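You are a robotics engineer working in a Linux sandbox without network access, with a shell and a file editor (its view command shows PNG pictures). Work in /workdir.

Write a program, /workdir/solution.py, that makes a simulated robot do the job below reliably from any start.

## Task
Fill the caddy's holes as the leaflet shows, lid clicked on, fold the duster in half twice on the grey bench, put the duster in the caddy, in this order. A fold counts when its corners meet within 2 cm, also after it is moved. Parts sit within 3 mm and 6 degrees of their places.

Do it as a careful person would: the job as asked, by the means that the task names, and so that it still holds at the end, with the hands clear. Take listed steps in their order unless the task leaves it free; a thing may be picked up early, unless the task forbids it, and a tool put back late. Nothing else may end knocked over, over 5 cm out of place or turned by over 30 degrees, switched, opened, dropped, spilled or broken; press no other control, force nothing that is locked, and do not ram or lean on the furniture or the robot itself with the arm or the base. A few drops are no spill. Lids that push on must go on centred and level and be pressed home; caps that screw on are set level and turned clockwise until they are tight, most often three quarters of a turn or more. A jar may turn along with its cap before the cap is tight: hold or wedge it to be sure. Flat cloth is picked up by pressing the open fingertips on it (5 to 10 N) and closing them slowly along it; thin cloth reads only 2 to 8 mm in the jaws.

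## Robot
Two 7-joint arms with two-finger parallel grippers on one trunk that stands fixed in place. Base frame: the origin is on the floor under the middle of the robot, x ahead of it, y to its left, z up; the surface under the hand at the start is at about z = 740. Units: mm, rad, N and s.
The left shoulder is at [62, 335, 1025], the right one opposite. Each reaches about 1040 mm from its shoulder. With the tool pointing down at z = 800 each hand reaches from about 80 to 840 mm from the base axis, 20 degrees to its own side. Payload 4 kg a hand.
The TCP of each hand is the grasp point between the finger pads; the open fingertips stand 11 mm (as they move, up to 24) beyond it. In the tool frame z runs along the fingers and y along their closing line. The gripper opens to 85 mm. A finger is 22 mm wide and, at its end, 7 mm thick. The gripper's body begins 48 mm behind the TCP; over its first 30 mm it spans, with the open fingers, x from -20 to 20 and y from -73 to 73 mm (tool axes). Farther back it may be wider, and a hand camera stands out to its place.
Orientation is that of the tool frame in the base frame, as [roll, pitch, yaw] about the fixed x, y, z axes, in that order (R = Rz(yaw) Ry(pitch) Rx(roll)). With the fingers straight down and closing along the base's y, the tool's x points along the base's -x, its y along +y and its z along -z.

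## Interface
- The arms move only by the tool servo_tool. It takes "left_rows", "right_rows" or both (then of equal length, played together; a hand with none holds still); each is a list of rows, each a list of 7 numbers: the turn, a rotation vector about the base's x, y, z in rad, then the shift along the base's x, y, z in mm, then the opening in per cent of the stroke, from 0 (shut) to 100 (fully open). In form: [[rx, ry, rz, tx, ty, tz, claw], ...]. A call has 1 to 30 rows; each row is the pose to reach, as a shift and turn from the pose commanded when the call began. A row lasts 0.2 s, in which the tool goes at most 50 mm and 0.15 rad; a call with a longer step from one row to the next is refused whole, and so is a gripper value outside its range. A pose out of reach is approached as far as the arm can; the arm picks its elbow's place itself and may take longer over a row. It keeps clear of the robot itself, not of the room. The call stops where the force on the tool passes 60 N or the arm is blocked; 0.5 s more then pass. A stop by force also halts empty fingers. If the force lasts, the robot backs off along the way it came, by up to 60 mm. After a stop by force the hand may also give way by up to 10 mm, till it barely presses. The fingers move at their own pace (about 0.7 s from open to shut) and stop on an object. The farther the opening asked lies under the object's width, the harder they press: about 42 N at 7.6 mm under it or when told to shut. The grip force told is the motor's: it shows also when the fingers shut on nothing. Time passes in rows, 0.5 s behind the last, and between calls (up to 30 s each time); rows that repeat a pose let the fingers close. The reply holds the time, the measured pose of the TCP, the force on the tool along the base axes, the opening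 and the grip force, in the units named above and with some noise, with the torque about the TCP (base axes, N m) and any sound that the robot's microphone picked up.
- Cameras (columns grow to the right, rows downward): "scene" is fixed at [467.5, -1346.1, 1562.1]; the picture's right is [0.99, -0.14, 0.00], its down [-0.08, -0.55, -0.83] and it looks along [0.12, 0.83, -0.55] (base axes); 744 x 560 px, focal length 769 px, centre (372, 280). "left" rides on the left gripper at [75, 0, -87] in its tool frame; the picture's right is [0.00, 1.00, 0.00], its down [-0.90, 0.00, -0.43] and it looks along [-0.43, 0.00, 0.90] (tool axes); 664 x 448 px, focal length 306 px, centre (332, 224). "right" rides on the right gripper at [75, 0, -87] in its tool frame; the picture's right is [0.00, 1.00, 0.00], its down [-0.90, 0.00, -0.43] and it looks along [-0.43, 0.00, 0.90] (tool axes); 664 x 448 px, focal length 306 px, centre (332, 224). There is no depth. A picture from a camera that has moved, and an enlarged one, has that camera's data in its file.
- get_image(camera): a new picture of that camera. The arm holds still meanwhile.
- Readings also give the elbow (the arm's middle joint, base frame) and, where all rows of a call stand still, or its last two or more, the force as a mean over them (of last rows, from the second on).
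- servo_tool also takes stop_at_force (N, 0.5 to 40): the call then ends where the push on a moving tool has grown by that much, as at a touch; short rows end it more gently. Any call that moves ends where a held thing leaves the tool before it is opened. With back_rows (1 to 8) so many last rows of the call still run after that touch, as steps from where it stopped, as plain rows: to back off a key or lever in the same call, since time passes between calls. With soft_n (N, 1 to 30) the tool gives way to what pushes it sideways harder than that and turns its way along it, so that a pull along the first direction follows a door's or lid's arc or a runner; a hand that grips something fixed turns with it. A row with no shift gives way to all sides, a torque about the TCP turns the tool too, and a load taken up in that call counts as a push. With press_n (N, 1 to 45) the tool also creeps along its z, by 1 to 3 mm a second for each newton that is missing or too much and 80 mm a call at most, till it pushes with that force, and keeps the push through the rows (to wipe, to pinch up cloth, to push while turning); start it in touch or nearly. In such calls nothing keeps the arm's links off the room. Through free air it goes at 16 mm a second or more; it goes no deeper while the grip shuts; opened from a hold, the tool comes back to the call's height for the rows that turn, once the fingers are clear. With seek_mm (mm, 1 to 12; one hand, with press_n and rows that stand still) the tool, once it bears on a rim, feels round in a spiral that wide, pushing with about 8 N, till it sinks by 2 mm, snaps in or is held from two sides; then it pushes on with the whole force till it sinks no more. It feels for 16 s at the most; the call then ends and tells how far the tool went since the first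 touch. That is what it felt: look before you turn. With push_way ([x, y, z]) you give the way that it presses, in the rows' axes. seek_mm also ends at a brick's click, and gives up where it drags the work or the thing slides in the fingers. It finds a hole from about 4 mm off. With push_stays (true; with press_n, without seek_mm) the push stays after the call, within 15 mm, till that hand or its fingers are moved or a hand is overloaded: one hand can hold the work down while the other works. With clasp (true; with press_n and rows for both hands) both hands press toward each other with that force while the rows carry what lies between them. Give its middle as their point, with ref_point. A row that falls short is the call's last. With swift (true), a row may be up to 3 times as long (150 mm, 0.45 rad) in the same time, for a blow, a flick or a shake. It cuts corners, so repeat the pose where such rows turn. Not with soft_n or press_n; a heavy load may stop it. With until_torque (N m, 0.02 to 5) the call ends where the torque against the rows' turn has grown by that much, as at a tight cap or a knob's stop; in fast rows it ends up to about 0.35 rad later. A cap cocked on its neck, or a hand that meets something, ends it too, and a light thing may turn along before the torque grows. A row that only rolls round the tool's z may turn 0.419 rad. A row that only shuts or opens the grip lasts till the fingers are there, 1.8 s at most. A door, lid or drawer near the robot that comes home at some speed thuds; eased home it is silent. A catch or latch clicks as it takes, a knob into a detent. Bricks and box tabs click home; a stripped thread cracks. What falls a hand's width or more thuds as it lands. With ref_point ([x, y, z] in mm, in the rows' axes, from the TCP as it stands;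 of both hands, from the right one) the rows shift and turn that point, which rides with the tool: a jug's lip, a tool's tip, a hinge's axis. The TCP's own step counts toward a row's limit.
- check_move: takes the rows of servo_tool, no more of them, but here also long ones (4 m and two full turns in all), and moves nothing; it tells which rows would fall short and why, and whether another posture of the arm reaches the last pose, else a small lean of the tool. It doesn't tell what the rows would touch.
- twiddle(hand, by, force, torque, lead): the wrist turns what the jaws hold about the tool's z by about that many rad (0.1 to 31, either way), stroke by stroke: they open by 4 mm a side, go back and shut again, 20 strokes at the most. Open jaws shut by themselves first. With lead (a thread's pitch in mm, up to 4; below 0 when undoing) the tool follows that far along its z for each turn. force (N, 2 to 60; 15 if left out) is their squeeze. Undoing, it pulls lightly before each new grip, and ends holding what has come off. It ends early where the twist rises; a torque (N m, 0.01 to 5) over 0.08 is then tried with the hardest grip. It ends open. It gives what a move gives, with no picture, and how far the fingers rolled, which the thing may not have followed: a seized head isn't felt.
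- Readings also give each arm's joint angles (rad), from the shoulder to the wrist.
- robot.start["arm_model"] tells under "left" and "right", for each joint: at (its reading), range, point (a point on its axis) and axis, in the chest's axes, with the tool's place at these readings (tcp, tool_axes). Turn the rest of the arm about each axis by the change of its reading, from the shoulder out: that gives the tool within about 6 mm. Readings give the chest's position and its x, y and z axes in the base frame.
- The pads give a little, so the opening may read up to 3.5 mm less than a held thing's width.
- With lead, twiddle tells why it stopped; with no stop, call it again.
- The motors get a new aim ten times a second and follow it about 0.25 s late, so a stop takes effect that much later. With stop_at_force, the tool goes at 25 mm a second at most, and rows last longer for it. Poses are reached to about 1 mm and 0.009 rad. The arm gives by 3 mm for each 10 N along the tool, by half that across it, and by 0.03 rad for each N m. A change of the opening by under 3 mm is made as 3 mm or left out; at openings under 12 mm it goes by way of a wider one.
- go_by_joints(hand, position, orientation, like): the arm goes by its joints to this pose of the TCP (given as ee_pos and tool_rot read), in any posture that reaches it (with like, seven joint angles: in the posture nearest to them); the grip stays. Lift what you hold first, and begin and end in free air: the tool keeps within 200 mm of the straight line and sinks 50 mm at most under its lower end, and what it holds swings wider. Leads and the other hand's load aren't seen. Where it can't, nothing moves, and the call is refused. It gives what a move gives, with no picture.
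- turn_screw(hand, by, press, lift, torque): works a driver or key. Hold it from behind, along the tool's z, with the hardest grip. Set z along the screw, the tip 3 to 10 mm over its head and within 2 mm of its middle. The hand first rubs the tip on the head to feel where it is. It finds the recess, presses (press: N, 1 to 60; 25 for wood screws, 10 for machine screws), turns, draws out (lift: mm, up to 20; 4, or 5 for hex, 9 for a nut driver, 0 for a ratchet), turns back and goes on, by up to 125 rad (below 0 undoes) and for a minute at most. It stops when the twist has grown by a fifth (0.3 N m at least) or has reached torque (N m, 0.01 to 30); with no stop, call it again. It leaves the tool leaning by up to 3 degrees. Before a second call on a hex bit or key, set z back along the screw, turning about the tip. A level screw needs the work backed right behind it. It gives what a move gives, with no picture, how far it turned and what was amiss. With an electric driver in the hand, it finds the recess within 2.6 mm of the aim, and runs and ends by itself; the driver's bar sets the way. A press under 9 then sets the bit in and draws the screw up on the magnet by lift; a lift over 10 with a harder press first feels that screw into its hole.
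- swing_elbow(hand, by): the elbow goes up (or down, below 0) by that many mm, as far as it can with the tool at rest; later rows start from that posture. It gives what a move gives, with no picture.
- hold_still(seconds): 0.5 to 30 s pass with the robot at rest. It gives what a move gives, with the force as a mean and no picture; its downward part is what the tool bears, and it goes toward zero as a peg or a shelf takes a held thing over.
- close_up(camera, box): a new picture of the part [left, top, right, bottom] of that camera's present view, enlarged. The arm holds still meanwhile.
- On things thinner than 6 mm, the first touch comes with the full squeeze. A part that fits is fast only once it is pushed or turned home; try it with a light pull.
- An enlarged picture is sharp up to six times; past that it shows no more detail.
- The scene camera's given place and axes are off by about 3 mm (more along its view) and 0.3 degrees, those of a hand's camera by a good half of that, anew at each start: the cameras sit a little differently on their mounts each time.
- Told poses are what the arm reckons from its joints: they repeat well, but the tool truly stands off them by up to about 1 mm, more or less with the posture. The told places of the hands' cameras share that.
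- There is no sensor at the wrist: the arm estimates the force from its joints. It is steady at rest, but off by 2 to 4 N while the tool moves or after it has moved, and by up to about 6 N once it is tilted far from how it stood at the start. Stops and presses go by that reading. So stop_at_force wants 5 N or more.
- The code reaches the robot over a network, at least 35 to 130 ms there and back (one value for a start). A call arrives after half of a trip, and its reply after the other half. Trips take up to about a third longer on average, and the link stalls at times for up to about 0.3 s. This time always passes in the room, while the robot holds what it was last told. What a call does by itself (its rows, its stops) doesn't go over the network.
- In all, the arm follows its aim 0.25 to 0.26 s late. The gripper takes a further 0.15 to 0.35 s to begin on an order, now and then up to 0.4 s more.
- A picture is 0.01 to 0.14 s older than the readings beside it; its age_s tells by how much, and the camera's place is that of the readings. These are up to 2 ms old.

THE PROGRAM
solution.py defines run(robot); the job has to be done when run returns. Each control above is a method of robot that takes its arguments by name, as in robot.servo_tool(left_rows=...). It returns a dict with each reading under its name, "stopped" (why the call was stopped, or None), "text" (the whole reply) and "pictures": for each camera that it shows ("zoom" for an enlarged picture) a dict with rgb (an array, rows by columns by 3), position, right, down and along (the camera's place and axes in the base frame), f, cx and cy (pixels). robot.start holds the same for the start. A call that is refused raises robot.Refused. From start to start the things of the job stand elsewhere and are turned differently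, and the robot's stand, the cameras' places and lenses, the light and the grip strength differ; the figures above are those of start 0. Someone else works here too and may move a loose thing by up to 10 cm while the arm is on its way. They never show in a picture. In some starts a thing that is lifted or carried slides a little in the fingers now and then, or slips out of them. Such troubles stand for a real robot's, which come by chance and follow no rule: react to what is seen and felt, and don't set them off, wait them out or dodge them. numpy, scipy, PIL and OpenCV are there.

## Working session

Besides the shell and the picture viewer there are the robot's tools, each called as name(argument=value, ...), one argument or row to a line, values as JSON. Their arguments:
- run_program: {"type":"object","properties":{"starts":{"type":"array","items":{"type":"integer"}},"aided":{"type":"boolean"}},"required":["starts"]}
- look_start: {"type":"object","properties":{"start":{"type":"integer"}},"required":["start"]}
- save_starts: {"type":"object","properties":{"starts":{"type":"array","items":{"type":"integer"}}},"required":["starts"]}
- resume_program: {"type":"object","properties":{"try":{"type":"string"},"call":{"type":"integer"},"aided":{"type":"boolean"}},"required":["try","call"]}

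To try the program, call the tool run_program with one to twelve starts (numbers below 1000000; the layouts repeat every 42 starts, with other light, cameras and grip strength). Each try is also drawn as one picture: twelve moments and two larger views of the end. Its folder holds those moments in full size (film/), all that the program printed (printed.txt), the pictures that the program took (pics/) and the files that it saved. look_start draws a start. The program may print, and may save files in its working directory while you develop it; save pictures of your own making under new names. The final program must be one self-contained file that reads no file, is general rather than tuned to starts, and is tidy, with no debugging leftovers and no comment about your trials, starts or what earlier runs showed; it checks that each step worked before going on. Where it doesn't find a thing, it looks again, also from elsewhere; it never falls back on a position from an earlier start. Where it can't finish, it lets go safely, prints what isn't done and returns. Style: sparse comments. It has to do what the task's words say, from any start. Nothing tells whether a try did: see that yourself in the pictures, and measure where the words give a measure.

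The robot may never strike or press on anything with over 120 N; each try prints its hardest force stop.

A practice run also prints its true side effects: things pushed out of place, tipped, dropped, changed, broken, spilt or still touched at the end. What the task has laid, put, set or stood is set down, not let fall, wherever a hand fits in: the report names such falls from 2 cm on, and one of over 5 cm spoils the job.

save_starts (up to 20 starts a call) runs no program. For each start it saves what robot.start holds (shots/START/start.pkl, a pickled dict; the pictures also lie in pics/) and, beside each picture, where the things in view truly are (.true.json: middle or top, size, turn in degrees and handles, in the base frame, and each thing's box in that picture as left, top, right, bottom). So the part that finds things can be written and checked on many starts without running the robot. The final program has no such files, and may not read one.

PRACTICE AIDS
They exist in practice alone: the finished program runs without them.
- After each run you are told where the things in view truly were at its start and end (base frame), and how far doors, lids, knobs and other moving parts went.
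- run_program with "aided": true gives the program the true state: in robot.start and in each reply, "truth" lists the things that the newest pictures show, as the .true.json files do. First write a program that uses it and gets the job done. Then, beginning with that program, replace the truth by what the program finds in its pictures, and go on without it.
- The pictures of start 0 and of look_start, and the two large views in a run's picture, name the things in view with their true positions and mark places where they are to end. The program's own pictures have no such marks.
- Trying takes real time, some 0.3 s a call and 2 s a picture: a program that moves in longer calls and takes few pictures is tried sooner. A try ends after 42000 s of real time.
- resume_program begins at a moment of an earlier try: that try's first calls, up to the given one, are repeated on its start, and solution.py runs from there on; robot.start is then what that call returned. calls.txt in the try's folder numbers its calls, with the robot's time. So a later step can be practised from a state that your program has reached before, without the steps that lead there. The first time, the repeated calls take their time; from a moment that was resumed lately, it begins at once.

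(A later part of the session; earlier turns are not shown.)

```bash
cd /workdir; cat src/e_outline.py src/f_cloth.py
```

```text
CLOTH = 312.0
HALF = CLOTH / 2
CLOTH_Z = BENCH_Z + 1.5
RIDGE = 39.0
Tip = collections.namedtuple("Tip", "point outward doubt index")


def contrasts(view, pixels, fine, wide):
    """How much the light changes from pixel to pixel of a grid, across and along the lines that it shows."""
    gx, gy = np.gradient(cv2.GaussianBlur(sample(view.log[..., 1], pixels), (0, 0), fine))
    xx, xy, yy = (cv2.GaussianBlur(product, (0, 0), wide) for product in (gx * gx, gx * gy, gy * gy))
    return [np.sqrt(np.maximum(xx + yy + sign * np.hypot(xx - yy, 2 * xy), 0) / 2) for sign in (1, -1)]


def corner_gap(view, corner, z):
    """How far apart the corners of the layers lie that a close view shows round a corner (x, y, outward)."""
    steps = np.arange(-30, 60, 0.25)
    pixels = view.project(out_of(corner + [0, 0, 0.75 * math.pi], lattice(steps, steps, [z]))).reshape(len(steps), -1, 2)
    cloth = cv2.GaussianBlur(sample(view.yellow().astype(np.float32), pixels), (0, 0), 2) > 0.5
    if cloth.mean() < 0.1:
        return math.inf
    strong, weak = contrasts(view, pixels, 0.7, 3)
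    marks = ndimage.label(strong - weak > 1.5 * np.median(weak[cloth]) + 0.0005)[0]
    hems = (marks > 0) & (np.bincount(marks.ravel())[marks] > 20)
    fields = ndimage.label(ndimage.distance_transform_edt(cloth & ~hems) > 12)[0]
    top = steps[np.argwhere(fields == np.bincount(fields[fields > 0], minlength=1).argmax())]
    points, fullness = steps[np.argwhere(cloth)], cv2.GaussianBlur(cloth.astype(np.float32), (0, 0), 9)[cloth]
    foremost, *beside = [np.argmin(points @ way(angle)) for angle in (0.785, 0.25, 1.32)]
    tips = np.array([top[top.sum(1).argmin()] - 4, points[foremost]] + [points[i] for i in beside if fullness[i] < 0.41])
    return np.linalg.norm(tips[:, None] - tips, axis=2).max()


class Outline:
    """The duster's outline on the bench: anticlockwise points 2 mm apart round what all views show as yellow."""

    def __init__(self, views, middle, z=CLOTH_Z, least=3000):
        steps = np.arange(-380, 380.0)
        places = at(middle, z) + np.dstack([*np.meshgrid(steps, steps), np.zeros((len(steps),) * 2)])
        pixels = [view.project(places).astype(np.float32) for view in views]
        seen = np.array([cv2.remap(view.open, p, None, cv2.INTER_LINEAR) > 0.99 for view, p in zip(views, pixels)])
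        self.masks = [view.yellow().astype(np.float32) for view in views]
        yellow = np.array([cv2.remap(mask, p, None, cv2.INTER_LINEAR) for mask, p in zip(self.masks, pixels)])
        cover = cv2.GaussianBlur(np.where(seen, yellow, 1).min(0) * seen.any(0), (0, 0), 1.5) > 0.5
        contours = cv2.findContours(cover.astype(np.uint8), cv2.RETR_EXTERNAL, cv2.CHAIN_APPROX_NONE)[0]
        if not contours or max(map(cv2.contourArea, contours)) < least:
            raise Failed("the duster is not in sight")
        columns, rows = max(contours, key=cv2.contourArea)[::-1, 0].T
        self.views = views
        self.whole = ndimage.minimum_filter(seen.any(0), 9, mode="constant")[rows, columns].all()
        rough = ndimage.gaussian_filter1d(places[rows, columns, :2], 1.5, axis=0, mode="wrap")
        run = np.r_[0, np.cumsum(np.linalg.norm(np.diff(rough, axis=0), axis=1))]
        self.points = np.stack([np.interp(np.arange(0, run[-1], 2), run, axis) for axis in rough.T], 1)
        moments = cv2.moments(self.points.astype(np.float32))
        self.area, self.lies_open = moments["m00"], moments["m00"] > 0.52 * CLOTH ** 2
        self.middle = np.array([moments["m10"], moments["m01"]]) / self.area

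    def arm(self, index, first, last):
        """A point, the direction and the roughness of the stretch from first to last millimetre after a point."""
        some = self.points.take(index + np.arange(first // 2, last // 2, np.sign(last - first)), 0, mode="wrap")
        _, spread, directions = np.linalg.svd(some - some.mean(0), full_matrices=False)
        return some.mean(0), directions[0] * np.sign(directions[0] @ (some[-1] - some[0])), spread[1] / math.sqrt(len(some))

    def spill(self, index):
        """How far the views show the cloth beyond the outline round a point: little where its edge lies on the bench."""
        near = self.points.take(index + np.arange(-30, 31), 0, mode="wrap")
        fringe = near[:, None] - across(np.gradient(near, axis=0).T).T[:, None] * np.arange(0.5, 8, 0.5)[:, None]
        fringe = np.dstack([fringe, np.full(fringe.shape[:2], CLOTH_Z)])
        return sum(sample(mask, view.project(fringe)).sum(1).mean() for mask, view in zip(self.masks, self.views))

    def tip(self, index):
        """A point of the outline, with the doubt that it is a flat corner: about 1 for a sure one, 3 for an even chance."""
        point, angles = self.points[index], []
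        for reach in (100, 44):
            (_, back, rough), (_, ahead, rougher) = self.arm(index, -4, -reach), self.arm(index, 4, reach)
            angles.append(((bearing(back) - bearing(ahead)) % (2 * math.pi), max(rough, rougher)))
        (wide, roughness), (angle, _) = angles
        outward = bearing(-back - ahead)
        fan = [at(point - r * way(outward + a * angle), CLOTH_Z) for r in range(14, 60, 4) for a in np.linspace(-0.35, 0.35, 7)]
        doubt = 0.8 * abs(wide - math.pi / 2) + 0.3 * abs(angle - math.pi / 2) + 0.2 * roughness
        shading = np.mean([sample(cv2.GaussianBlur(view.tones[..., 2], (0, 0), 1.2), view.project(fan)).std() for view in self.views])
        return Tip(point, outward, doubt + 0.25 * self.spill(index) + 9 * min(shading, 0.2), index)

    def depth(self, point):
        return cv2.pointPolygonTest(self.points.astype(np.float32), tuple(map(float, point[:2])), True)

    def tips(self):
        before, after = (np.roll(self.points, k, 0) - self.points for k in (9, -9))
        angles = (np.arctan2(*before.T[::-1]) - np.arctan2(*after.T[::-1])) % (2 * math.pi)
        return [self.tip(i) for i in np.flatnonzero((angles < 2.5) & (angles == ndimage.minimum_filter1d(angles, 21, mode="wrap")))]

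    def corner(self, near, within):
        """The point that stands out most round a corner of about this place and direction."""
        close = np.linalg.norm(self.points - near[:2], axis=1) < within + 25
        point = self.points[np.argmax(np.where(close, self.points @ way(near[2]), -math.inf))]
        if norm(point - near[:2]) > within:
            raise Failed("the duster's corner is not where it should be")
        return point

    def dog_ears(self, corners):
        """The middles of the blunt ends of those corners whose tips are turned in."""
        for near in corners:
            corner = at(self.corner(near, 60), near[2])
            along, side = into(corner, self.points)
            side = side[(np.abs(along) < 9) & (np.abs(side) < 45)]
            note("breadth", np.ptp(side))
            if np.ptp(side) > 31:
                yield at(out_of(corner, (0, (side.min() + side.max()) / 2)), corner[2])

    def box(self, yaw):
        """The frame, turned nearly by yaw, and the size of the tightest rectangle."""
        yaw += wrap(math.radians(cv2.minAreaRect(self.points.astype(np.float32))[2]) - yaw, math.pi / 2)
        local = np.array(into(np.array([0, 0, yaw]), self.points))
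        note("box", np.ptp(local, axis=1), self.area / np.ptp(local, axis=1).prod())
        return at(out_of(np.array([0, 0, yaw]), (local.min(1) + local.max(1)) / 2), yaw), np.ptp(local, axis=1)
PRESS = {"press_n": 10, "push_way": [0, 0, -1]}


class Slipped(Failed):
    pass


def tip_pose(tip, axes, width=2.0):
    """The pose of a hand whose fingertips are at a point."""
    return tip - fingertip(width) * axes[:, 2] + (8 * abs(axes[2, 0]) + (width / 2 + 6) * abs(axes[2, 1])) * UP, axes


def gap(balls, others):
    return float((np.linalg.norm(balls[:, None, :3] - others[:, :3], axis=2) - others[:, 3] - balls[:, 3:]).min())


def posed_arm(hand, pos, axes, width, joints=None):
    joints = plain_posture(hand, pos, axes) if joints is None else joints
    return np.r_[placed(hand_balls(width), pos, axes), forearm_balls(hand, joints)]


def moved(spot, start, goal):
    """Where a spot (x, y, yaw) gets to as it rides with a frame from start to goal."""
    return at(out_of(goal, into(start, spot)), spot[2] + goal[2] - start[2])


def ahead(frame, by):
    return frame + at(by * way(frame[2]), 0)


def corners_of(edge, length):
    """The corners at the right and at the left end of an edge."""
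    return [at(out_of(edge, (0, side * length / 2)), edge[2] + side * math.pi / 4) for side in (-1, 1)]


def corner_spot(tip, edge):
    """Where to pinch a corner so that the ridge runs along the held edge."""
    side = math.copysign(math.pi / 4, wrap(tip.outward - edge))
    return at(tip.point - RIDGE * way(tip.outward - side) - 26 * way(tip.outward + side), tip.outward + side)


def diagonal_spot(tip):
    """Where to pinch a corner so that neither of its edges is folded over."""
    return at(tip.point - 50 * way(tip.outward), tip.outward + math.pi / 2)


def carrying(hand, spot, height, tilt=0.0):
    """The cost and the pose of the easy way nearest to a tilt to have the fingertips over a spot (x, y, heading)."""
    outward = unit(spot[:2] - SHOULDER[hand][:2])
    poses = [(abs(lean), tip_pose(at(spot, BENCH_Z + height), leaning(spot[2], tilt + lean * outward))) for lean in np.arange(-4, 12) / 10]
    return cheapest([(lean + 2 * strain(hand, *pose) ** 6, pose) for lean, pose in poses])


def splay(spots, hand, more):
    """The lean that keeps a hand off the other one."""
    inward = spots.get(OTHER[hand], spots[hand])[:2] - spots[hand][:2]
    return unit(inward) * max(0.0, 240 - norm(inward)) / 420 + more * unit(unit(inward) - [0, SIDE[hand]])


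class Hands:
    """Pinches cloth up, carries it and lets it go. A spot is x, y and the heading of a hand."""

    def __init__(self, place):
        self.place, self.rig = place, place.rig
        self.opening = 60.0

    def tip(self, hand):
        return self.rig.pos(hand) + fingertip(self.rig.width(hand)) * self.rig.axes(hand)[:, 2]

    def spot(self, hand):
        return at(self.tip(hand), split_axes(self.rig.axes(hand))[0])

    def shut(self):
        return [hand for hand in HANDS if self.rig.claw[hand] == 0]

    def fault(self, routes, width):
        """By how much the arms would miss their room or their reach on these routes."""
        rig, tracks = self.rig, {hand: [] for hand in routes}
        for legs in zip(*(rig.legs(hand, goals) for hand, goals in routes.items())):
            count = max(2 + int(length / 35 + angle / 0.25) for _, length, angle in legs)
            for hand, (pose, _, _) in zip(routes, legs):
                tracks[hand] += map(pose, np.linspace(0, 1, count)[1:])
        arms, worst = {hand: itertools.repeat(self.place.arm_balls(hand)) for hand in HANDS}, 0.0
        for hand, poses in tracks.items():
            postures = rehearse(hand, rig.joints(hand), poses)
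            arms[hand] = [posed_arm(hand, *pose, width, joints) for pose, joints in zip(poses, postures)]
            worst = max(worst, 2 - self.place.clearance(np.concatenate(arms[hand])), 60 * (max(map(joint_strain, postures)) - 1.3))
            worst > 0 and note("FAULT", hand, self.place.clearance(np.concatenate(arms[hand])), max(postures, key=joint_strain), int(np.argmax(list(map(joint_strain, postures)))), len(postures))
        min(map(gap, arms["left"], arms["right"])) < 12 and note("FAULT gap", min(map(gap, arms["left"], arms["right"])), np.argmin(list(map(gap, arms["left"], arms["right"]))), len(poses))
        return max(worst, 12 - min(map(gap, arms["left"], arms["right"])))

    def approaches(self, poses):
        """Routes for the hands to their poses: straight, or with one hand coming in last from its own side."""
        yield {hand: [pose] for hand, pose in poses.items()}
        for share, late in itertools.product((0.3, 0.7), poses):
            pos, axes = poses[late]
            aside = pos + share * (PARK[late][0] - pos)
            swing = wrap(bearing(aside - SHOULDER[late]) - bearing(pos - SHOULDER[late]))
            yield {hand: [(aside, turn(swing * UP) @ axes) if hand == late else pose, pose] for hand, pose in poses.items()}

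    def go(self, poses, claw):
        """Brings empty hands to their poses; another one parks unless it holds the cloth."""
        rig = self.rig
        poses = {**{hand: PARK[hand] for hand in HANDS if hand not in self.shut()}, **poses}
        for allowed in (0, 6):
            for hand in poses:
                self.place.straighten(hand, 25 - 3 * allowed)
            routes = next((one for one in self.approaches(poses) if self.fault(one, claw) <= allowed), None)
            if routes:
                rig.follow(routes, dict.fromkeys(poses, claw))
                if all(rig.is_at(hand, *pose) for hand, pose in poses.items()):
                    return
            self.withdraw(poses)
        for hand, pose in poses.items():
            self.place.travel(hand, *pose, claw)

    def withdraw(self, hands):
        """Takes the hands away from each other and parks them."""
        for hand in sorted(hands, key=lambda hand: self.fault({hand: [PARK[hand]]}, STROKE)):
            route = {hand: [(0.6 * self.rig.pos(hand) + 0.4 * PARK[hand][0], None)]}
            if self.fault(route, self.rig.width(hand)) <= 8:
                self.rig.follow(route)
            self.place.park(hand)

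    def stances(self, hand, spot, heading):
        """The ways to set a hand's fingertips on a spot, as (cost, axes, balls)."""
        found = []
        for pitch in (0, 0.1, -0.1, 0.2, -0.2, 0.4, -0.4, 0.6, -0.6, 0.8):
            pos, axes = tip_pose(at(spot, BENCH_Z), leaning(heading, pitch * way(spot[2])), self.opening)
            effort = max(strain(hand, pos, axes), strain(hand, pos + 70 * UP, axes))
            if effort < 1:
                balls = posed_arm(hand, pos, axes, self.opening)
                room = self.place.clearance(balls)
                balls[-4:, 3] += (15, 28, 35, 35)  # the elbow may sag
                if room > 4:
                    found.append((1.5 * effort ** 2 + max(2 * pitch, -5 * pitch) + max(0, 15 - room) / 6, axes, balls))
        return found

    def plan(self, spots, ends):
        """The cost and the (spot, axes) of the best pinches at these spots, or half a turn from them, that can be taken to the ends."""
        choices = []
        for hand, spot in spots.items():
            choices.append([])
            for swing in ([0, 0, 0], [0, 0, math.pi]):
                roll = wrap(spot[2] + swing[2] - bearing(spot[:2] - SHOULDER[hand][:2]))
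                last = roll + ends[hand][2] - spot[2] - wrap(bearing(ends[hand] - SHOULDER[hand]) - bearing(spot - SHOULDER[hand]))
                stances = self.stances(hand, spot, spot[2] + swing[2]) if abs(last) < 2.3 else []
                later = carrying(hand, ends[hand] + swing, 0)[0] if stances else math.inf
                if later < 2.5:
                    choices[-1] += [(cost + later + 0.2 * (abs(roll) + abs(last)), spot + swing, *rest) for cost, *rest in stances]
        holding = [self.place.arm_balls(hand) for hand in self.shut() if hand not in spots]
        for chosen in sorted(itertools.product(*choices), key=lambda some: sum(option[0] for option in some)):
            arms = [option[3] for option in chosen] + [np.r_[balls, balls - [0, 0, 70, 0]] for balls in holding]
            if len(arms) == 1 or gap(*arms) > 18:
                return sum(option[0] for option in chosen), {hand: option[1:3] for hand, option in zip(spots, chosen)}
        return math.inf, None

    def over(self, plan, height):
        return {hand: tip_pose(at(spot, BENCH_Z + height), axes, self.opening) for hand, (spot, axes) in plan.items()}

    def stroke(self, shifts, opening, rows, **options):
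        """Moves the fingertips evenly along the bench while the jaws go to an opening."""
        rig = self.rig
        rig.play({hand: [(rig.pos(hand) + t * at(shift, 0), rig.axes(hand), rig.claw[hand] + t * (opening - rig.claw[hand]))
                         for t in np.minimum(np.arange(1, rows + 2) / rows, 1)] for hand, shift in shifts.items()}, **options)

    def lift(self, hands, by=70, speed=120):
        self.rig.follow({hand: [(self.rig.pos(hand) + by * UP, None)] for hand in hands}, speed=speed)

    def touch(self, plan, thickness):
        for height, speed in ((thickness + 6, 80), (thickness, 14)):
            self.rig.follow({hand: [pose] for hand, pose in self.over(plan, height).items()}, speed=speed)
        self.rig.jaws(dict.fromkeys(plan, self.opening), 1, **PRESS)

    def alight(self, spot, end, opening, thickness):
        """Presses the open fingertips of the handier hand on a spot from which they can go to an end; gives the plan."""
        self.opening = opening
        plan = cheapest([self.plan({hand: spot}, {hand: end}) for hand in HANDS])[1]
        if plan is None:
            raise Failed("no hand gets at the duster")
        self.go(self.over(plan, 70), opening)
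        self.touch(plan, thickness)
        return plan

    def nip(self, spot):
        """Shuts the jaws on a turned-in corner, which makes it spring out."""
        plan = self.alight(spot, spot, 44.0, 2)
        self.stroke(dict.fromkeys(plan, (0, 0)), 0, 11, **PRESS)
        self.lift(plan, 10)
        self.rig.jaws(dict.fromkeys(plan, 40), 3)
        self.lift(plan, 100)

    def pinch(self, plan, shifts):
        """Presses the open fingertips on their spots, shuts them along the bench and lifts what they have gathered."""
        rig = self.rig
        self.touch(plan, 1)
        self.stroke(shifts, 0, 11, **PRESS)
        for _ in range(2):
            stuck = {hand: rig.width(hand) for hand in plan if rig.width(hand) > 20}
            if stuck:
                rig.claw.update(stuck)
                rig.jaws(dict.fromkeys(stuck, 0), 7, **PRESS)
        note("shut", [rig.width(h) for h in plan])
        self.lift(plan, 40, 60)
        note("pinched", [rig.width(h) for h in plan], [round(float(rig.axes(h)[2, 0]), 1) for h in plan])
        self.check_hold(plan)

    def check_hold(self, hands):
        if min(map(self.rig.width, hands)) < 0.5:
            raise Slipped("the duster is not in the jaws")

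    def sweep(self, choices, speed=130, tilt=0.0):
        """Carries the cloth through the first list of stops that the arms have room for; a stop is a height and spots."""
        for stops, more in itertools.product(choices, (0, 0.15, 0.3, 0.5)):
            routes = {hand: [carrying(hand, spots[hand], height, tilt + splay(spots, hand, more))[1] for height, spots in stops]
                      for hand in stops[0][1]}
            if self.fault(routes, 2) <= 10 * more:
                break
        else:
            raise Failed("the arms have no room to carry the duster")
        try:
            self.rig.reach(routes, speed=speed)
        finally:
            self.check_hold(routes)

    def release(self, hands, direction, depth, rise=4):
        """Lets a held edge slide off the leading fingers and wipes it down with the others."""
        steps = (0, 0), (0, 0), (0, 1), (3, 4), (depth + 15, rise), (depth + 20, 80)
        routes = {hand: [(self.rig.pos(hand) + at(forward * direction, up), None) for forward, up in steps] for hand in hands}
        self.rig.follow(routes, dict.fromkeys(hands, 26), 40)

    def span(self):
        return norm(self.tip("left") - self.tip("right"))

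    def stretch(self, most):
        """Takes the hands apart in small steps until the cloth between them pulls; the first steps show the slack reading."""
        rig, span, pulls = self.rig, self.span(), []
        line, poses = unit(self.tip("left") - self.tip("right")), {hand: (rig.pos(hand), rig.axes(hand)) for hand in HANDS}
        for now in np.arange(min(span, most) - 20, most + 1, 8):
            rig.play({hand: [(pos + (now - span) / 2 * SIDE[hand] * line, axes, 0)] * 3 for hand, (pos, axes) in poses.items()})
            self.check_hold(HANDS)
            pulls.append((rig.force("right") - rig.force("left")) @ line / 2)
            if len(pulls) > 3:
                before, pull = pulls[-2:] - np.median(pulls[1:-1])
                if pull > 2.2 or min(before, pull) > 1:
                    break
        note("pulls", span, now, np.array(pulls))
        return now - 10

    def let_go(self, middle):
        """Sets down whatever the hands hold of the duster round a place."""
        rig, shut = self.rig, self.shut()
        full = [hand for hand in shut if rig.width(hand) > 0.5]
        held = np.mean([self.tip(hand) for hand in full], 0) if full else at(middle, BENCH_Z)
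        if held[2] > BENCH_Z + 60:
            for share, height in ((1, 25), (0.6, 60), (0.3, 60), (1, 200)):
                spots = {hand: self.spot(hand) + at(share * (middle - held[:2]), 0) for hand in shut}
                routes = {hand: [carrying(hand, spots[hand], h)[1] for h in (held[2] - BENCH_Z, height)] for hand in shut}
                if self.fault(routes, 50) <= 2:
                    rig.follow(routes, speed=120)
                    break
        if shut:
            rig.jaws(dict.fromkeys(shut, 50), 3)
        rig.follow({hand: [(at(rig.pos(hand), max(rig.pos(hand)[2], 870)), None)] for hand in HANDS})
```

```bash
cd /workdir && cat src/h_duster.py
```

```text
OPENING = 62.0
WHOLE = CLOTH - 14
MOST_EARS = 12
Pass = collections.namedtuple("Pass", "cost spots start goal")


class Duster:
    """Spreads the duster, folds it and puts it away. An edge is a frame whose yaw points off the cloth."""

    def __init__(self, place):
        self.place, self.rig, self.hands = place, place.rig, Hands(place)
        self.middle = place.heap.mean(0) if len(place.heap) else place.bench[:2] - [150, 0]
        place.heap = place.heap[:0]
        self.folds = self.scoops = self.setbacks = self.ears = 0
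        self.tried, self.released, self.balked = [], [], []
        self.hold, self.keeper, self.open_way = {}, "left", 0.0
        self.brink = Brink(self.hands)
        self.square = np.array([max(self.brink.x + 30, 290) + HALF, self.brink.wide.y, 0.0])
        self.far_edge = ahead(self.square, HALF - 32)

    def lookout(self, hand, point):
        options = []
        for back, height in itertools.product(np.arange(-120, 500, 40), (440, 380)):
            camera = at(point + [-30, 170 * SIDE[hand]], BENCH_Z + height)
            camera[:2] -= back * unit((camera - SHOULDER[hand])[:2])
            sight = unit(at(point, BENCH_Z) - camera)
            axes = turn(np.cross(-UP, sight)) @ tool_axes(bearing(camera - SHOULDER[hand]) / 2, 0.2)
            pos = camera - axes @ CAMERA_AT
            options.append((abs(back) / 100 - height / 100 + 30 * max(strain(hand, pos, axes) - 0.7, 0), pos, axes))
        return cheapest(options)[1:]

    def seek(self):
        place = self.place
        for middle in [place.bench[:2] + [x, y] for x in (-200, 20) for y in (0, 380, -380)]:
            with contextlib.suppress(Failed):
                return Outline([place.overlook(middle)], middle)
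        raise Failed("the duster was not found")

    def level(self):
        return float(self.place.ground(self.middle)) + CLOTH_Z - BENCH_Z

    def look(self):
        """The duster's outline in two wide views and in two close ones."""
        for _ in range(3):
            aim = self.middle
            self.hands.go({hand: self.lookout(hand, aim) for hand in HANDS}, STROKE)
            try:
                outline = Outline([self.place.picture(hand) for hand in HANDS], aim)
            except Failed:
                outline = self.seek()
            self.middle = outline.middle
            if outline.whole and norm(outline.middle - aim) < 70 or norm(outline.middle - aim) < 20:
                break
        self.brink.sight_rim(outline.views)
        radius, z = np.linalg.norm(outline.points - self.middle, axis=1).max() + 15, self.level()
        close = Outline([self.rig.peer(hand, at(self.middle, z), radius) for hand in HANDS], self.middle, z)
        cnote(self, "LOOK %d area %.2f" % (self.folds, close.area / CLOTH ** 2))
        return outline, close

    def doubt(self, tip):
        return tip.doubt + 0.7 * sum(norm(tip.point - spot) < 55 for spot in self.tried)

    def passes(self, cost, first, second):
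        """The ways to lay the duster out from pinches at two spots."""
        for hands, flip in ((HANDS[::-1], 0), (HANDS, math.pi)):
            start = at((first + second) / 2, wrap(bearing(second - first) - math.pi / 2 + flip))
            if abs(start[2]) < 1.9:
                yield Pass(cost + 0.1 * start[2] ** 2, dict(zip(hands, (first, second))), start, self.far_edge)

    def corner_pairs(self, outline, tips, shortest=160):
        """Passes that take the duster by what may be neighbouring corners."""
        for first, second in itertools.permutations(tips, 2):
            chord = norm(second.point - first.point)
            edge = at((first.point + second.point) / 2, bearing(second.point - first.point) - math.pi / 2)
            beyond = into(edge, outline.points)[0]
            if chord < shortest or beyond.max() > 30 - beyond.min():
                continue
            skew = abs(wrap(first.outward - edge[2] + math.pi / 4)) + abs(wrap(second.outward - edge[2] - math.pi / 4))
            again = sum(any(norm(tip.point - spot) < 80 for spot in self.released) for tip in (first, second))
            cost = self.doubt(first) + self.doubt(second) + 0.4 * skew + max(0, 280 - chord) / 22 + beyond.max() / 50
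            cost += 4 * (chord > CLOTH + 15) + 7 * (again == 2) + 2.5 * again * outline.lies_open
            yield from self.passes(cost, corner_spot(first, edge[2]), corner_spot(second, edge[2]))

    def choose(self, passes, weight=0.25):
        """The cheapest of these passes that the hands can make, with its plan in place of its spots."""
        best, self.hands.opening = Pass(math.inf, None, None, None), OPENING
        for one in sorted(passes, key=lambda one: one.cost):
            if one.cost < best.cost:
                effort, plan = self.hands.plan(one.spots, {hand: moved(spot, one.start, one.goal) for hand, spot in one.spots.items()})
                balks = sum(norm(one.spots[hand][:2] - spot[:2]) < 45 for hand, spot in self.balked if hand in one.spots)
                best = cheapest([best, one._replace(cost=one.cost + weight * effort + balks, spots=plan)])
        return best

    def take(self, chosen):
        """Pinches the duster up; two hands draw together a little as they do."""
        hands, plan = self.hands, chosen.spots
        if plan is None:
            raise Failed("no hand gets at the duster")
        note("PASS", "".join(h[0] for h in plan), chosen.cost, 0, [tipinfo(self.rig, s[0]) for s in plan.values()], "|", chosen.start, chosen.goal)
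        self.tried = self.tried[-4:] + [spot[:2] for spot, _ in plan.values()]
        self.balked += [(hand, spot) for hand, (spot, _) in plan.items()]
        hands.go(hands.over(plan, 70), hands.opening)
        middle = np.mean([spot[:2] for spot, _ in plan.values()], 0)
        hands.pinch(plan, {hand: 6 * unit(middle - spot[:2]) for hand, (spot, _) in plan.items()})
        cnote(self, "lifted")
        self.balked, self.hold = [], {}
        for hand in hands.shut():
            roll = self.rig.roll(hand) + chosen.goal[2] - chosen.start[2]
            self.hold[hand] = moved(hands.spot(hand), chosen.start, np.zeros(3)) - (roll - np.clip(roll, -2.4, 2.4)) * UP

    def stops(self, frame, *steps):
        """The stops for the held edge at these distances ahead of a frame and heights."""
        return [(height, {hand: moved(spot, np.zeros(3), ahead(frame, by)) for hand, spot in self.hold.items()}) for by, height in steps]

    def hoist(self, start, goal, top, first=1.0):
        """Lifts the held cloth clear and brings it to the goal, turning it nearer to there where room is short."""
        shares = (0, first), (0.25, 1), (0.5, 1), (0.75, 1), (1, 1)
        turns = [start + at(shift, 0) for shift in ((0, 0), (goal - start) / 2, self.square - start, goal - start)]
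        self.hands.sweep([[self.stops(one + t * (goal - one), (0, share * top))[0] for t, share in shares] for one in turns])

    def trails(self, edge, span, *steps):
        """Lists of stops for the held edge with the hands so far apart, or else aside and closer."""
        line = self.hold["left"][:2] - self.hold["right"][:2]
        for width, aside in itertools.product((span, min(span, 260), min(span, 200)), (0, 40, -40)):
            wider = turn(edge[2] * UP) @ at((width - norm(line)) / 2 * unit(line), 0)
            for farthest in (0, -45):
                yield [(height, {hand: spot + SIDE[hand] * wider for hand, spot in spots.items()})
                       for height, spots in self.stops(edge + [0, aside, 0], *[(min(by, farthest), height) for by, height in steps])]

    def spread(self, start, goal, slack=False):
        """Hangs the held duster, takes up any slack between the hands and trails it over the bench's front edge."""
        hands, span, front = self.hands, self.hands.span() - 6, self.brink.x - 35 - goal[0]
        with contextlib.suppress(Slipped):
            self.hoist(start, ahead(goal, -200), 335, 0.6)
            span = hands.stretch(380) if slack else span
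            note("span", span)
            cnote(self, "hanging")
            over_edge = self.trails(goal, span, (front, 330), (front, 140), (front + 170, 70))
            on_bench = self.trails(goal, span, (-307, 305), (-227, 250))
            hands.sweep(on_bench if self.brink.is_tight() else itertools.chain(over_edge, on_bench), 110)
        with contextlib.suppress(Slipped):
            hands.sweep(self.trails(goal, span, (-22, 45), (0, 32)), 100)
        self.middle, self.tried, self.released = self.square[:2], [], []

    def diagonal(self, hand):
        return ahead(at(self.square, SIDE[hand] * math.pi / 4), 200)

    def trail_alone(self, hand):
        """Hangs the duster from one hand and trails it along a diagonal of its place."""
        spot, goal = self.hands.spot(hand), self.diagonal(hand)
        self.hold = {hand: (spot[2] - goal[2]) * UP}
        self.place.park(OTHER[hand])
        self.hoist(at((spot[:2] + self.middle) / 2, goal[2]), ahead(goal, -370), 415)
        self.hands.sweep([self.stops(goal, (-370, 395), (-22 - back, 45), (-back, 32)) for back in (0, 40, 80)], 110)
        self.middle, self.tried, self.released = self.square[:2], [], []

    def set_down(self, hands):
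        self.released += [self.hands.tip(hand)[:2] for hand in hands]
        self.hands.release(hands, FORWARD, 10)

    def regrips(self, tips, hand):
        """Passes in which a hand takes a corner that has trailed freely, while the other hand keeps its hold."""
        kept = self.hands.spot(OTHER[hand])
        for tip in tips:
            line = tip.point - kept[:2]
            spot = corner_spot(tip, bearing(line) + math.copysign(math.pi / 2, wrap(tip.outward - bearing(line))))
            start = at((spot + kept) / 2, wrap(bearing(SIDE[hand] * (spot - kept)) - math.pi / 2))
            if norm(line) > 170 and line[0] < -70 and abs(start[2]) < 1.9:
                cost = tip.doubt + max(255 - norm(line), norm(line) - 290, 0) / 50 + max(0, abs(wrap(tip.outward - math.pi)) - 0.9)
                yield Pass(cost, {hand: spot}, start, self.far_edge)

    def hand_over_hand(self, chosen, keeper, keep=0):
        """Makes a pass, and more of them with one hand keeping its hold, until the duster shows a whole edge.

        A grip on a clean corner is kept for two more passes: with the second, both ridges run along the held edge.
        """
        self.take(chosen)
        for passes_left in range(6, -1, -1):
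            free, alone = OTHER[keeper], len(self.hands.shut()) == 1
            if alone:
                dev_say("L")
                self.trail_alone(keeper)
            else:
                self.spread(at((chosen.start[:2] + self.middle) / 2, chosen.start[2]), chosen.goal, slack=True)
                keeper, free = (keeper, free) if self.rig.width(keeper) > 0.5 else (free, keeper)
                self.set_down([free])
            with contextlib.suppress(Failed):
                self.hands.sweep([[(32, {keeper: self.hands.spot(keeper)})]], tilt=np.array([0, 0.3 * SIDE[free]]))
            self.hands.check_hold([keeper])
            self.hands.go({free: self.lookout(free, self.middle)}, STROKE)
            outline = Outline([self.place.picture(free)], self.middle)
            dev_glance(self, outline, free)
            tips = [tip for tip in outline.tips() if norm(tip.point - self.hands.tip(keeper)[:2]) > 120]
            chosen, self.middle = self.choose(self.regrips(tips, free)), outline.middle
            if not passes_left or outline.lies_open and keep != 1 or any(one.cost < 3.3 for one in self.corner_pairs(outline, tips, WHOLE)):
                break
            if chosen.cost < (7 if alone else 4.5):
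                self.take(chosen)
                keeper, keep = (keeper, keep - 1) if keep and chosen.cost < 3.5 and outline.area > 0.35 * CLOTH ** 2 else (free, 2)
                dev_say("k%d" % keep)
            elif alone or passes_left < 3 or outline.area > 0.31 * CLOTH ** 2:
                break
        self.set_down([keeper])

    def lay_out(self, outline, known=()):
        """Takes the duster up with both hands where that promises most, and spreads it."""
        tips, chosen = outline.tips(), self.choose(self.corner_pairs(outline, known))
        if chosen.spots is None:
            chosen = self.choose(self.corner_pairs(outline, tips))
        if chosen.cost > 14:
            return self.fetch(tips)
        dev_say("C")
        doubts = {hand: min(tip.doubt + norm(tip.point - spot[:2]) / 20 for tip in tips) for hand, (spot, _) in chosen.spots.items()}
        self.hand_over_hand(chosen, min(HANDS, key=doubts.get))

    def single_passes(self, tips):
        for tip, hand in itertools.product(tips, HANDS):
            goal = self.diagonal(hand)
            for more, spot in [(0, diagonal_spot(tip))] + [(0.5, corner_spot(tip, tip.outward + side)) for side in (-1, 1)]:
                yield Pass(self.doubt(tip) + more, {hand: spot}, at(spot, goal[2]), goal)

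    def fetch(self, tips):
        """Takes the duster up by one of these corners, and spreads it."""
        chosen = self.choose(self.single_passes(tips))
        self.hand_over_hand(chosen, min(chosen.spots or HANDS))

    def near_corners(self, outline, shortest):
        """The corners of an edge that lies straight and flat along the bench's front, if there is one."""
        for left, right in itertools.permutations(outline.tips(), 2):
            line = left.point - right.point
            skew = abs(wrap(left.outward - bearing(line) - math.pi / 4)) + abs(wrap(right.outward - bearing(line) - 3 * math.pi / 4))
            if abs(wrap(bearing(line) - math.pi / 2)) < 0.35 and shortest < norm(line) < CLOTH + 11 and skew < 0.6:
                note("near edge", norm(line), left.doubt, right.doubt, skew, tipinfo(self.rig, left.point), tipinfo(self.rig, right.point))
                if max(left.doubt, right.doubt) < 2.2 and norm((left.point + right.point) / 2 - ahead(self.square, -HALF)[:2]) < 120:
                    return {"left": left, "right": right}
        return None

    def near_ears(self, outline):
        """The turned-in corners at the near edge, if the duster lies open."""
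        left, right = (outline.points[np.argmax(outline.points @ [-1, SIDE[hand]])] for hand in HANDS)
        edge, length = at((left + right) / 2, bearing(left - right) + math.pi / 2), norm(left - right)
        is_edge = outline.lies_open and -55 < length - CLOTH < 11 and abs(outline.depth(edge)) < 25
        return list(outline.dog_ears(corners_of(edge, length))) if is_edge and self.ears <= MOST_EARS else []

    def free_sides(self, tips):
        """Spreads a duster with a side turned in: a ridge across that side would keep it so, and one along it does not."""
        self.keeper = keeper = OTHER[self.keeper]
        spots = {hand: corner_spot(tip, SIDE[hand] * math.pi / 2 if hand == keeper else math.pi) for hand, tip in tips.items()}
        self.hand_over_hand(self.choose(self.passes(0, *spots.values())), keeper, 1)

    def open_out(self, wide, close):
        """Folds the duster if it lies ready for that, or else frees a corner or a side of it or lays it out anew."""
        whole, narrowed, ears = self.near_corners(wide, WHOLE), self.near_corners(wide, 230), self.near_ears(close)
        self.scoops, self.ears = self.scoops + 1 if whole and not ears and self.scoops < 3 else 0, self.ears + bool(ears)
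        if ears and self.ears % 3 and ears[0][0] > self.brink.x + 15:
            dev_say("N")
            self.hands.nip(ahead(ears[0], 4 * (self.ears % 3) - 13) + QUARTER)
        elif self.scoops:
            self.fold({hand: tip.point for hand, tip in whole.items()})
        elif narrowed and wide.lies_open and not whole and self.setbacks < 2:
            dev_say("SIDE")
            self.free_sides(narrowed)
        else:
            self.lay_out(wide)

    def side_edges(self):
        """Places for the open edge of the doubled duster that leave one end of it to the bench's front, with their costs."""
        brink = self.brink
        for back, aside, yaw, side, flip in itertools.product((15, 60), (-60, 0, 60, 120), (-0.25, 0, 0.25), (1, -1), (1, -1)):
            strip = ahead(np.array([brink.x + back + 100 * abs(yaw), brink.narrow.y + aside, yaw]), HALF)
            edge = ahead(strip + [0, 0, side * math.pi / 2], HALF / 2)
            held = at(edge, yaw + flip * side * math.pi / 2)
            room = self.place.room_on_bench(out_of(edge, lattice(np.linspace(-HALF, 65, 4), np.linspace(-HALF, HALF, 5)))).min()
            cost = back / 200 + abs(aside) / 200 + 3 * abs(yaw) + (max(0, 14 - room) / 14) ** 2
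            for height, spots in self.stops(held, (55 * flip, CLOTH - 6), (-190 * flip, 180), (0, 20)) if cost < 4 else ():
                poses = {hand: carrying(hand, spot, height) for hand, spot in spots.items()}
                cost += sum(effort / 2 + max(0, 10 - self.place.clearance(posed_arm(hand, *pose, 26))) / 4 for hand, (effort, pose) in poses.items())
            yield cost + 9 * (room < -14), edge, held, flip

    def fold(self, corners):
        """Hangs the duster by its near corners, trails the lower half onto the bench and lays the held corners on the others."""
        hands, brink = self.hands, self.brink
        brink.face_to_face()
        self.middle, self.released = np.array([brink.x + 130, brink.wide.y]), []
        brink.take_edge(corners, 200)
        start = at((hands.tip("left") + hands.tip("right")) / 2, 0)
        self.hold = {hand: np.array([0, hands.span() / 2, -math.pi / 2]) * SIDE[hand] for hand in HANDS}
        edge, held, flip = cheapest(self.side_edges())[1:]
        note("X fold", edge, flip)
        self.hoist(ahead(start, 60), ahead(held, 55 * flip), CLOTH + 19)
        cnote(self, "hang")
        steps = (55, CLOTH - 6), (25, CLOTH - 56), (-130, 200), (-182, 180), (-170, 132)
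        hands.sweep([self.stops(held, *[(by * flip, height) for by, height in steps])], 90)
        self.middle, forward = ahead(edge, -HALF / 2)[:2], way(edge[2])
        cnote(self, "trailed")
        ends, ears = [], []
        for hand, corner in zip(HANDS[::-flip], corners_of(edge, CLOTH)):
            outline = brink.sight(hand, corner, CLOTH_Z, 90)
            ends.append(outline.corner(corner, 60))
            ears += outline.dog_ears([corner])
        note("far", *ends, norm(ends[1] - ends[0]))
        if ears and self.ears <= MOST_EARS:
            dev_say("EAR")
            self.ears += 3 - self.ears % 3
            self.spread(ahead(held, -170 * flip), ahead(self.square, HALF + 10))
            return self.set_down(HANDS)
        held = at(np.mean(ends, 0), held[2] + wrap(bearing(ends[1] - ends[0]) - math.pi / 2 - edge[2]))
        steps = (-105, 108), (-55, 58), (-DEPTH - 3, 9)
        hands.sweep([self.stops(held, *[(by * flip, height) for by, height in steps])], 70, -0.3 * forward)
        self.folds, self.open_way, self.ears = 1, edge[2], 0
        dev_held(hands)
        hands.release(HANDS, forward, DEPTH)

    def fold_again(self, corners, length):
        open_side = nearer_hand(way(self.open_way))
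        with self.brink.side_by_side():
            self.middle = np.array([self.brink.x + 110, self.brink.narrow.y])
            self.brink.take_edge(corners, length, OTHER[open_side])
            self.brink.lay_on(length, open_side)
            self.folds, self.open_way = 2, SIDE[open_side] * math.pi / 4

    def tray_routes(self, stands):
        """Ways to trail the hanging packet over a wall into the tray, as (cost, stand, direction, poses)."""
        tray = out_of(self.place.caddy, TRAY_MIDDLE)
        steps = [(-190, 270, 0), (-190, 228, 0), (-140, 200, 0), (-60, 125, -0.1), (35, 50, -0.3), (102 - CORNER_DEPTH, 18, -0.4)]
        for stand, quarter, face in itertools.product(stands, (0.5, 1.5, 2.5, 3.5), (0, math.pi)):
            cost, hand, _, slant = stand
            upright = turn(face * UP) @ leaning(-SIDE[hand] * math.pi / 2, (0, slant))
            yaw, poses = self.place.caddy[2] + quarter * math.pi / 2, []
            for forward, height, wanted in steps:
                tip, options = at(tray + forward * way(yaw), CADDY_FLOOR + height), []
                for tilt in np.arange(-0.5, 0.51, 0.1):
                    axes = turn(yaw * UP) @ rolled(upright, tilt)
                    pos = tip - fingertip(2) * axes[:, 2]
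                    effort = max(strain(hand, pos + at(more * way(yaw), more), axes) for more in (0, 35))
                    options.append((abs(tilt - wanted) + 2 * effort ** 6, pos, axes))
                more, *pose = cheapest(options)
                cost += more / 2 + max(0, 12 - self.place.clearance(posed_arm(hand, *pose, 26))) / 3
                poses.append(tuple(pose))
            hem = out_of(at(tray, yaw), lattice((-210,), (-80, 0, 80), (TRAY_TOP + 10, TRAY_TOP + 150)))
            cost += max(0, 15 - self.place.leaflet_distance(hem).min()) / 5
            yield cost + 4.5 * (face == 0) + 3 * (quarter < 2), stand, way(yaw), poses

    def stow(self, corner):
        """Takes the folded duster by its open corner and lays it in the tray."""
        place, brink, rig = self.place, self.brink, self.rig
        place.seek_caddy()
        stand, direction, poses = cheapest(self.tray_routes([cheapest(brink.corner_stands(hand)) for hand in HANDS]))[1:]
        hand, y, slant = stand[1:]
        note("X stow", hand, slant, direction, poses[0][1][:2, 1] @ direction, y, stand[0], wrap(bearing(direction) - place.caddy[2]))
        brink.present(corner, y)
        self.middle, self.open_way = np.array([brink.x + 80, y]), math.pi
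        cnote(self, "drawn")
        brink.take_corner(hand, y, slant)
        self.folds = 0
        cnote(self, "hang")
        zoom_scene(rig, self.hands.tip(hand) - 90 * UP, 130)
        below = (self.hands.tip(hand) + lattice((0,), (-50, 0, 50), (-170, -110, -50)) - rig.pos(hand)) @ rig.axes(hand)
        for _ in range(3):
            place.travel(hand, *poses[0], load=np.c_[below, np.full(len(below), 25)])
            planned = place.caddy
            if not place.find_caddy([place.picture(hand)]):
                place.find_caddy([place.picture("scene")])
            if norm((place.caddy - planned)[:2]) < 6:
                break
            direction, poses = cheapest(self.tray_routes([stand]))[2:]
        self.middle = out_of(place.caddy, TRAY_MIDDLE)
        rig.follow({hand: poses[1:]}, speed=70)
        zoom_scene(rig, at(self.middle, 760), 130)
        self.hands.release([hand], direction, CORNER_DEPTH - 10, 10)
        self.folds, self.open_way = 2, bearing(direction)
        place.unwind(hand)

    def corners_meet(self, corner):
        """Looks closely, and twice if in doubt, whether the layers' corners lie together."""
        z, aim, gaps = self.level(), ahead(corner, -17), []
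        for slant in (0.55, 0.25):
            with contextlib.suppress(Failed):
                self.place.overlook(aim, 230, slant=-slant * way(corner[2]))
            gaps.append(corner_gap(self.rig.peer(nearer_hand(aim), at(aim, z), 55), corner, z))
            dev_gap(self, corner, z, gaps[-1])
            if np.mean(gaps) < 19:
                return True
        return False

    def is_neat(self, outline, size, corners):
        """Whether the duster has the shape that its folds should give it, with its corners together."""
        if self.folds == 0 or np.abs(size - 1.025 * np.array([CLOTH / self.folds, HALF])).max() > 9.5:
            return False
        return outline.area > 0.915 * size.prod() and all(map(self.corners_meet, corners))

    def unfold(self, outline, loose, in_tray):
        """Opens the duster again by its top layer, pinching well inside the loose corners."""
        inner = [Tip(ahead(corner, -28)[:2], corner[2], 1.0, 0) for corner in loose if self.folds and outline.depth(ahead(corner, -50)) > 10]
        self.folds, self.tried, self.released = 0, self.tried if self.folds == 0 else [], []
        if in_tray or len(inner) == len(loose) == 1:
            self.fetch(inner + [tip._replace(doubt=tip.doubt + 2) for tip in outline.tips()])
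        else:
            self.lay_out(outline, inner)

    def advance(self):
        """Looks at the duster and takes it one step on, or back if the last one went wrong; tells whether it is put away."""
        wide, close = self.look()
        frame, size = close.box(0.0)
        in_tray = self.place.ground(frame) != BENCH_Z
        corners = [at(out_of(frame, size / 2 * signs), frame[2] + bearing(signs)) for signs in lattice((-1, 1), (-1, 1))]
        loose = sorted(corners, key=lambda corner: abs(wrap(corner[2] - self.open_way)))[:3 - self.folds]
        dev_neat(self, close, frame, size)
        if self.folds == 0 and not in_tray:
            self.open_out(wide, close)
        elif self.setbacks > 4 or not self.is_neat(close, size, loose):
            note("NOT NEAT")
            self.unfold(wide, loose, in_tray)
        elif self.folds == 1:
            near = corners_of(ahead(frame + [0, 0, math.pi], size[0] / 2), size[1])
            self.fold_again({hand: close.corner(corner, 60) for hand, corner in zip(HANDS, near)}, size[0])
        elif not in_tray:
            self.stow(at(close.corner(loose[0], 40), loose[0][2]))
        else:
            return True
        return False

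    def put_away(self):
        for _ in range(100):
            try:
                if self.advance():
                    return
                self.setbacks = 0
            except Failed as trouble:
                print(f"{trouble}; trying again")
                dev_trouble(self, trouble)
                self.setbacks += 1
                self.hands.let_go(self.square[:2])
        raise Failed("the duster could not be folded and put away")
```

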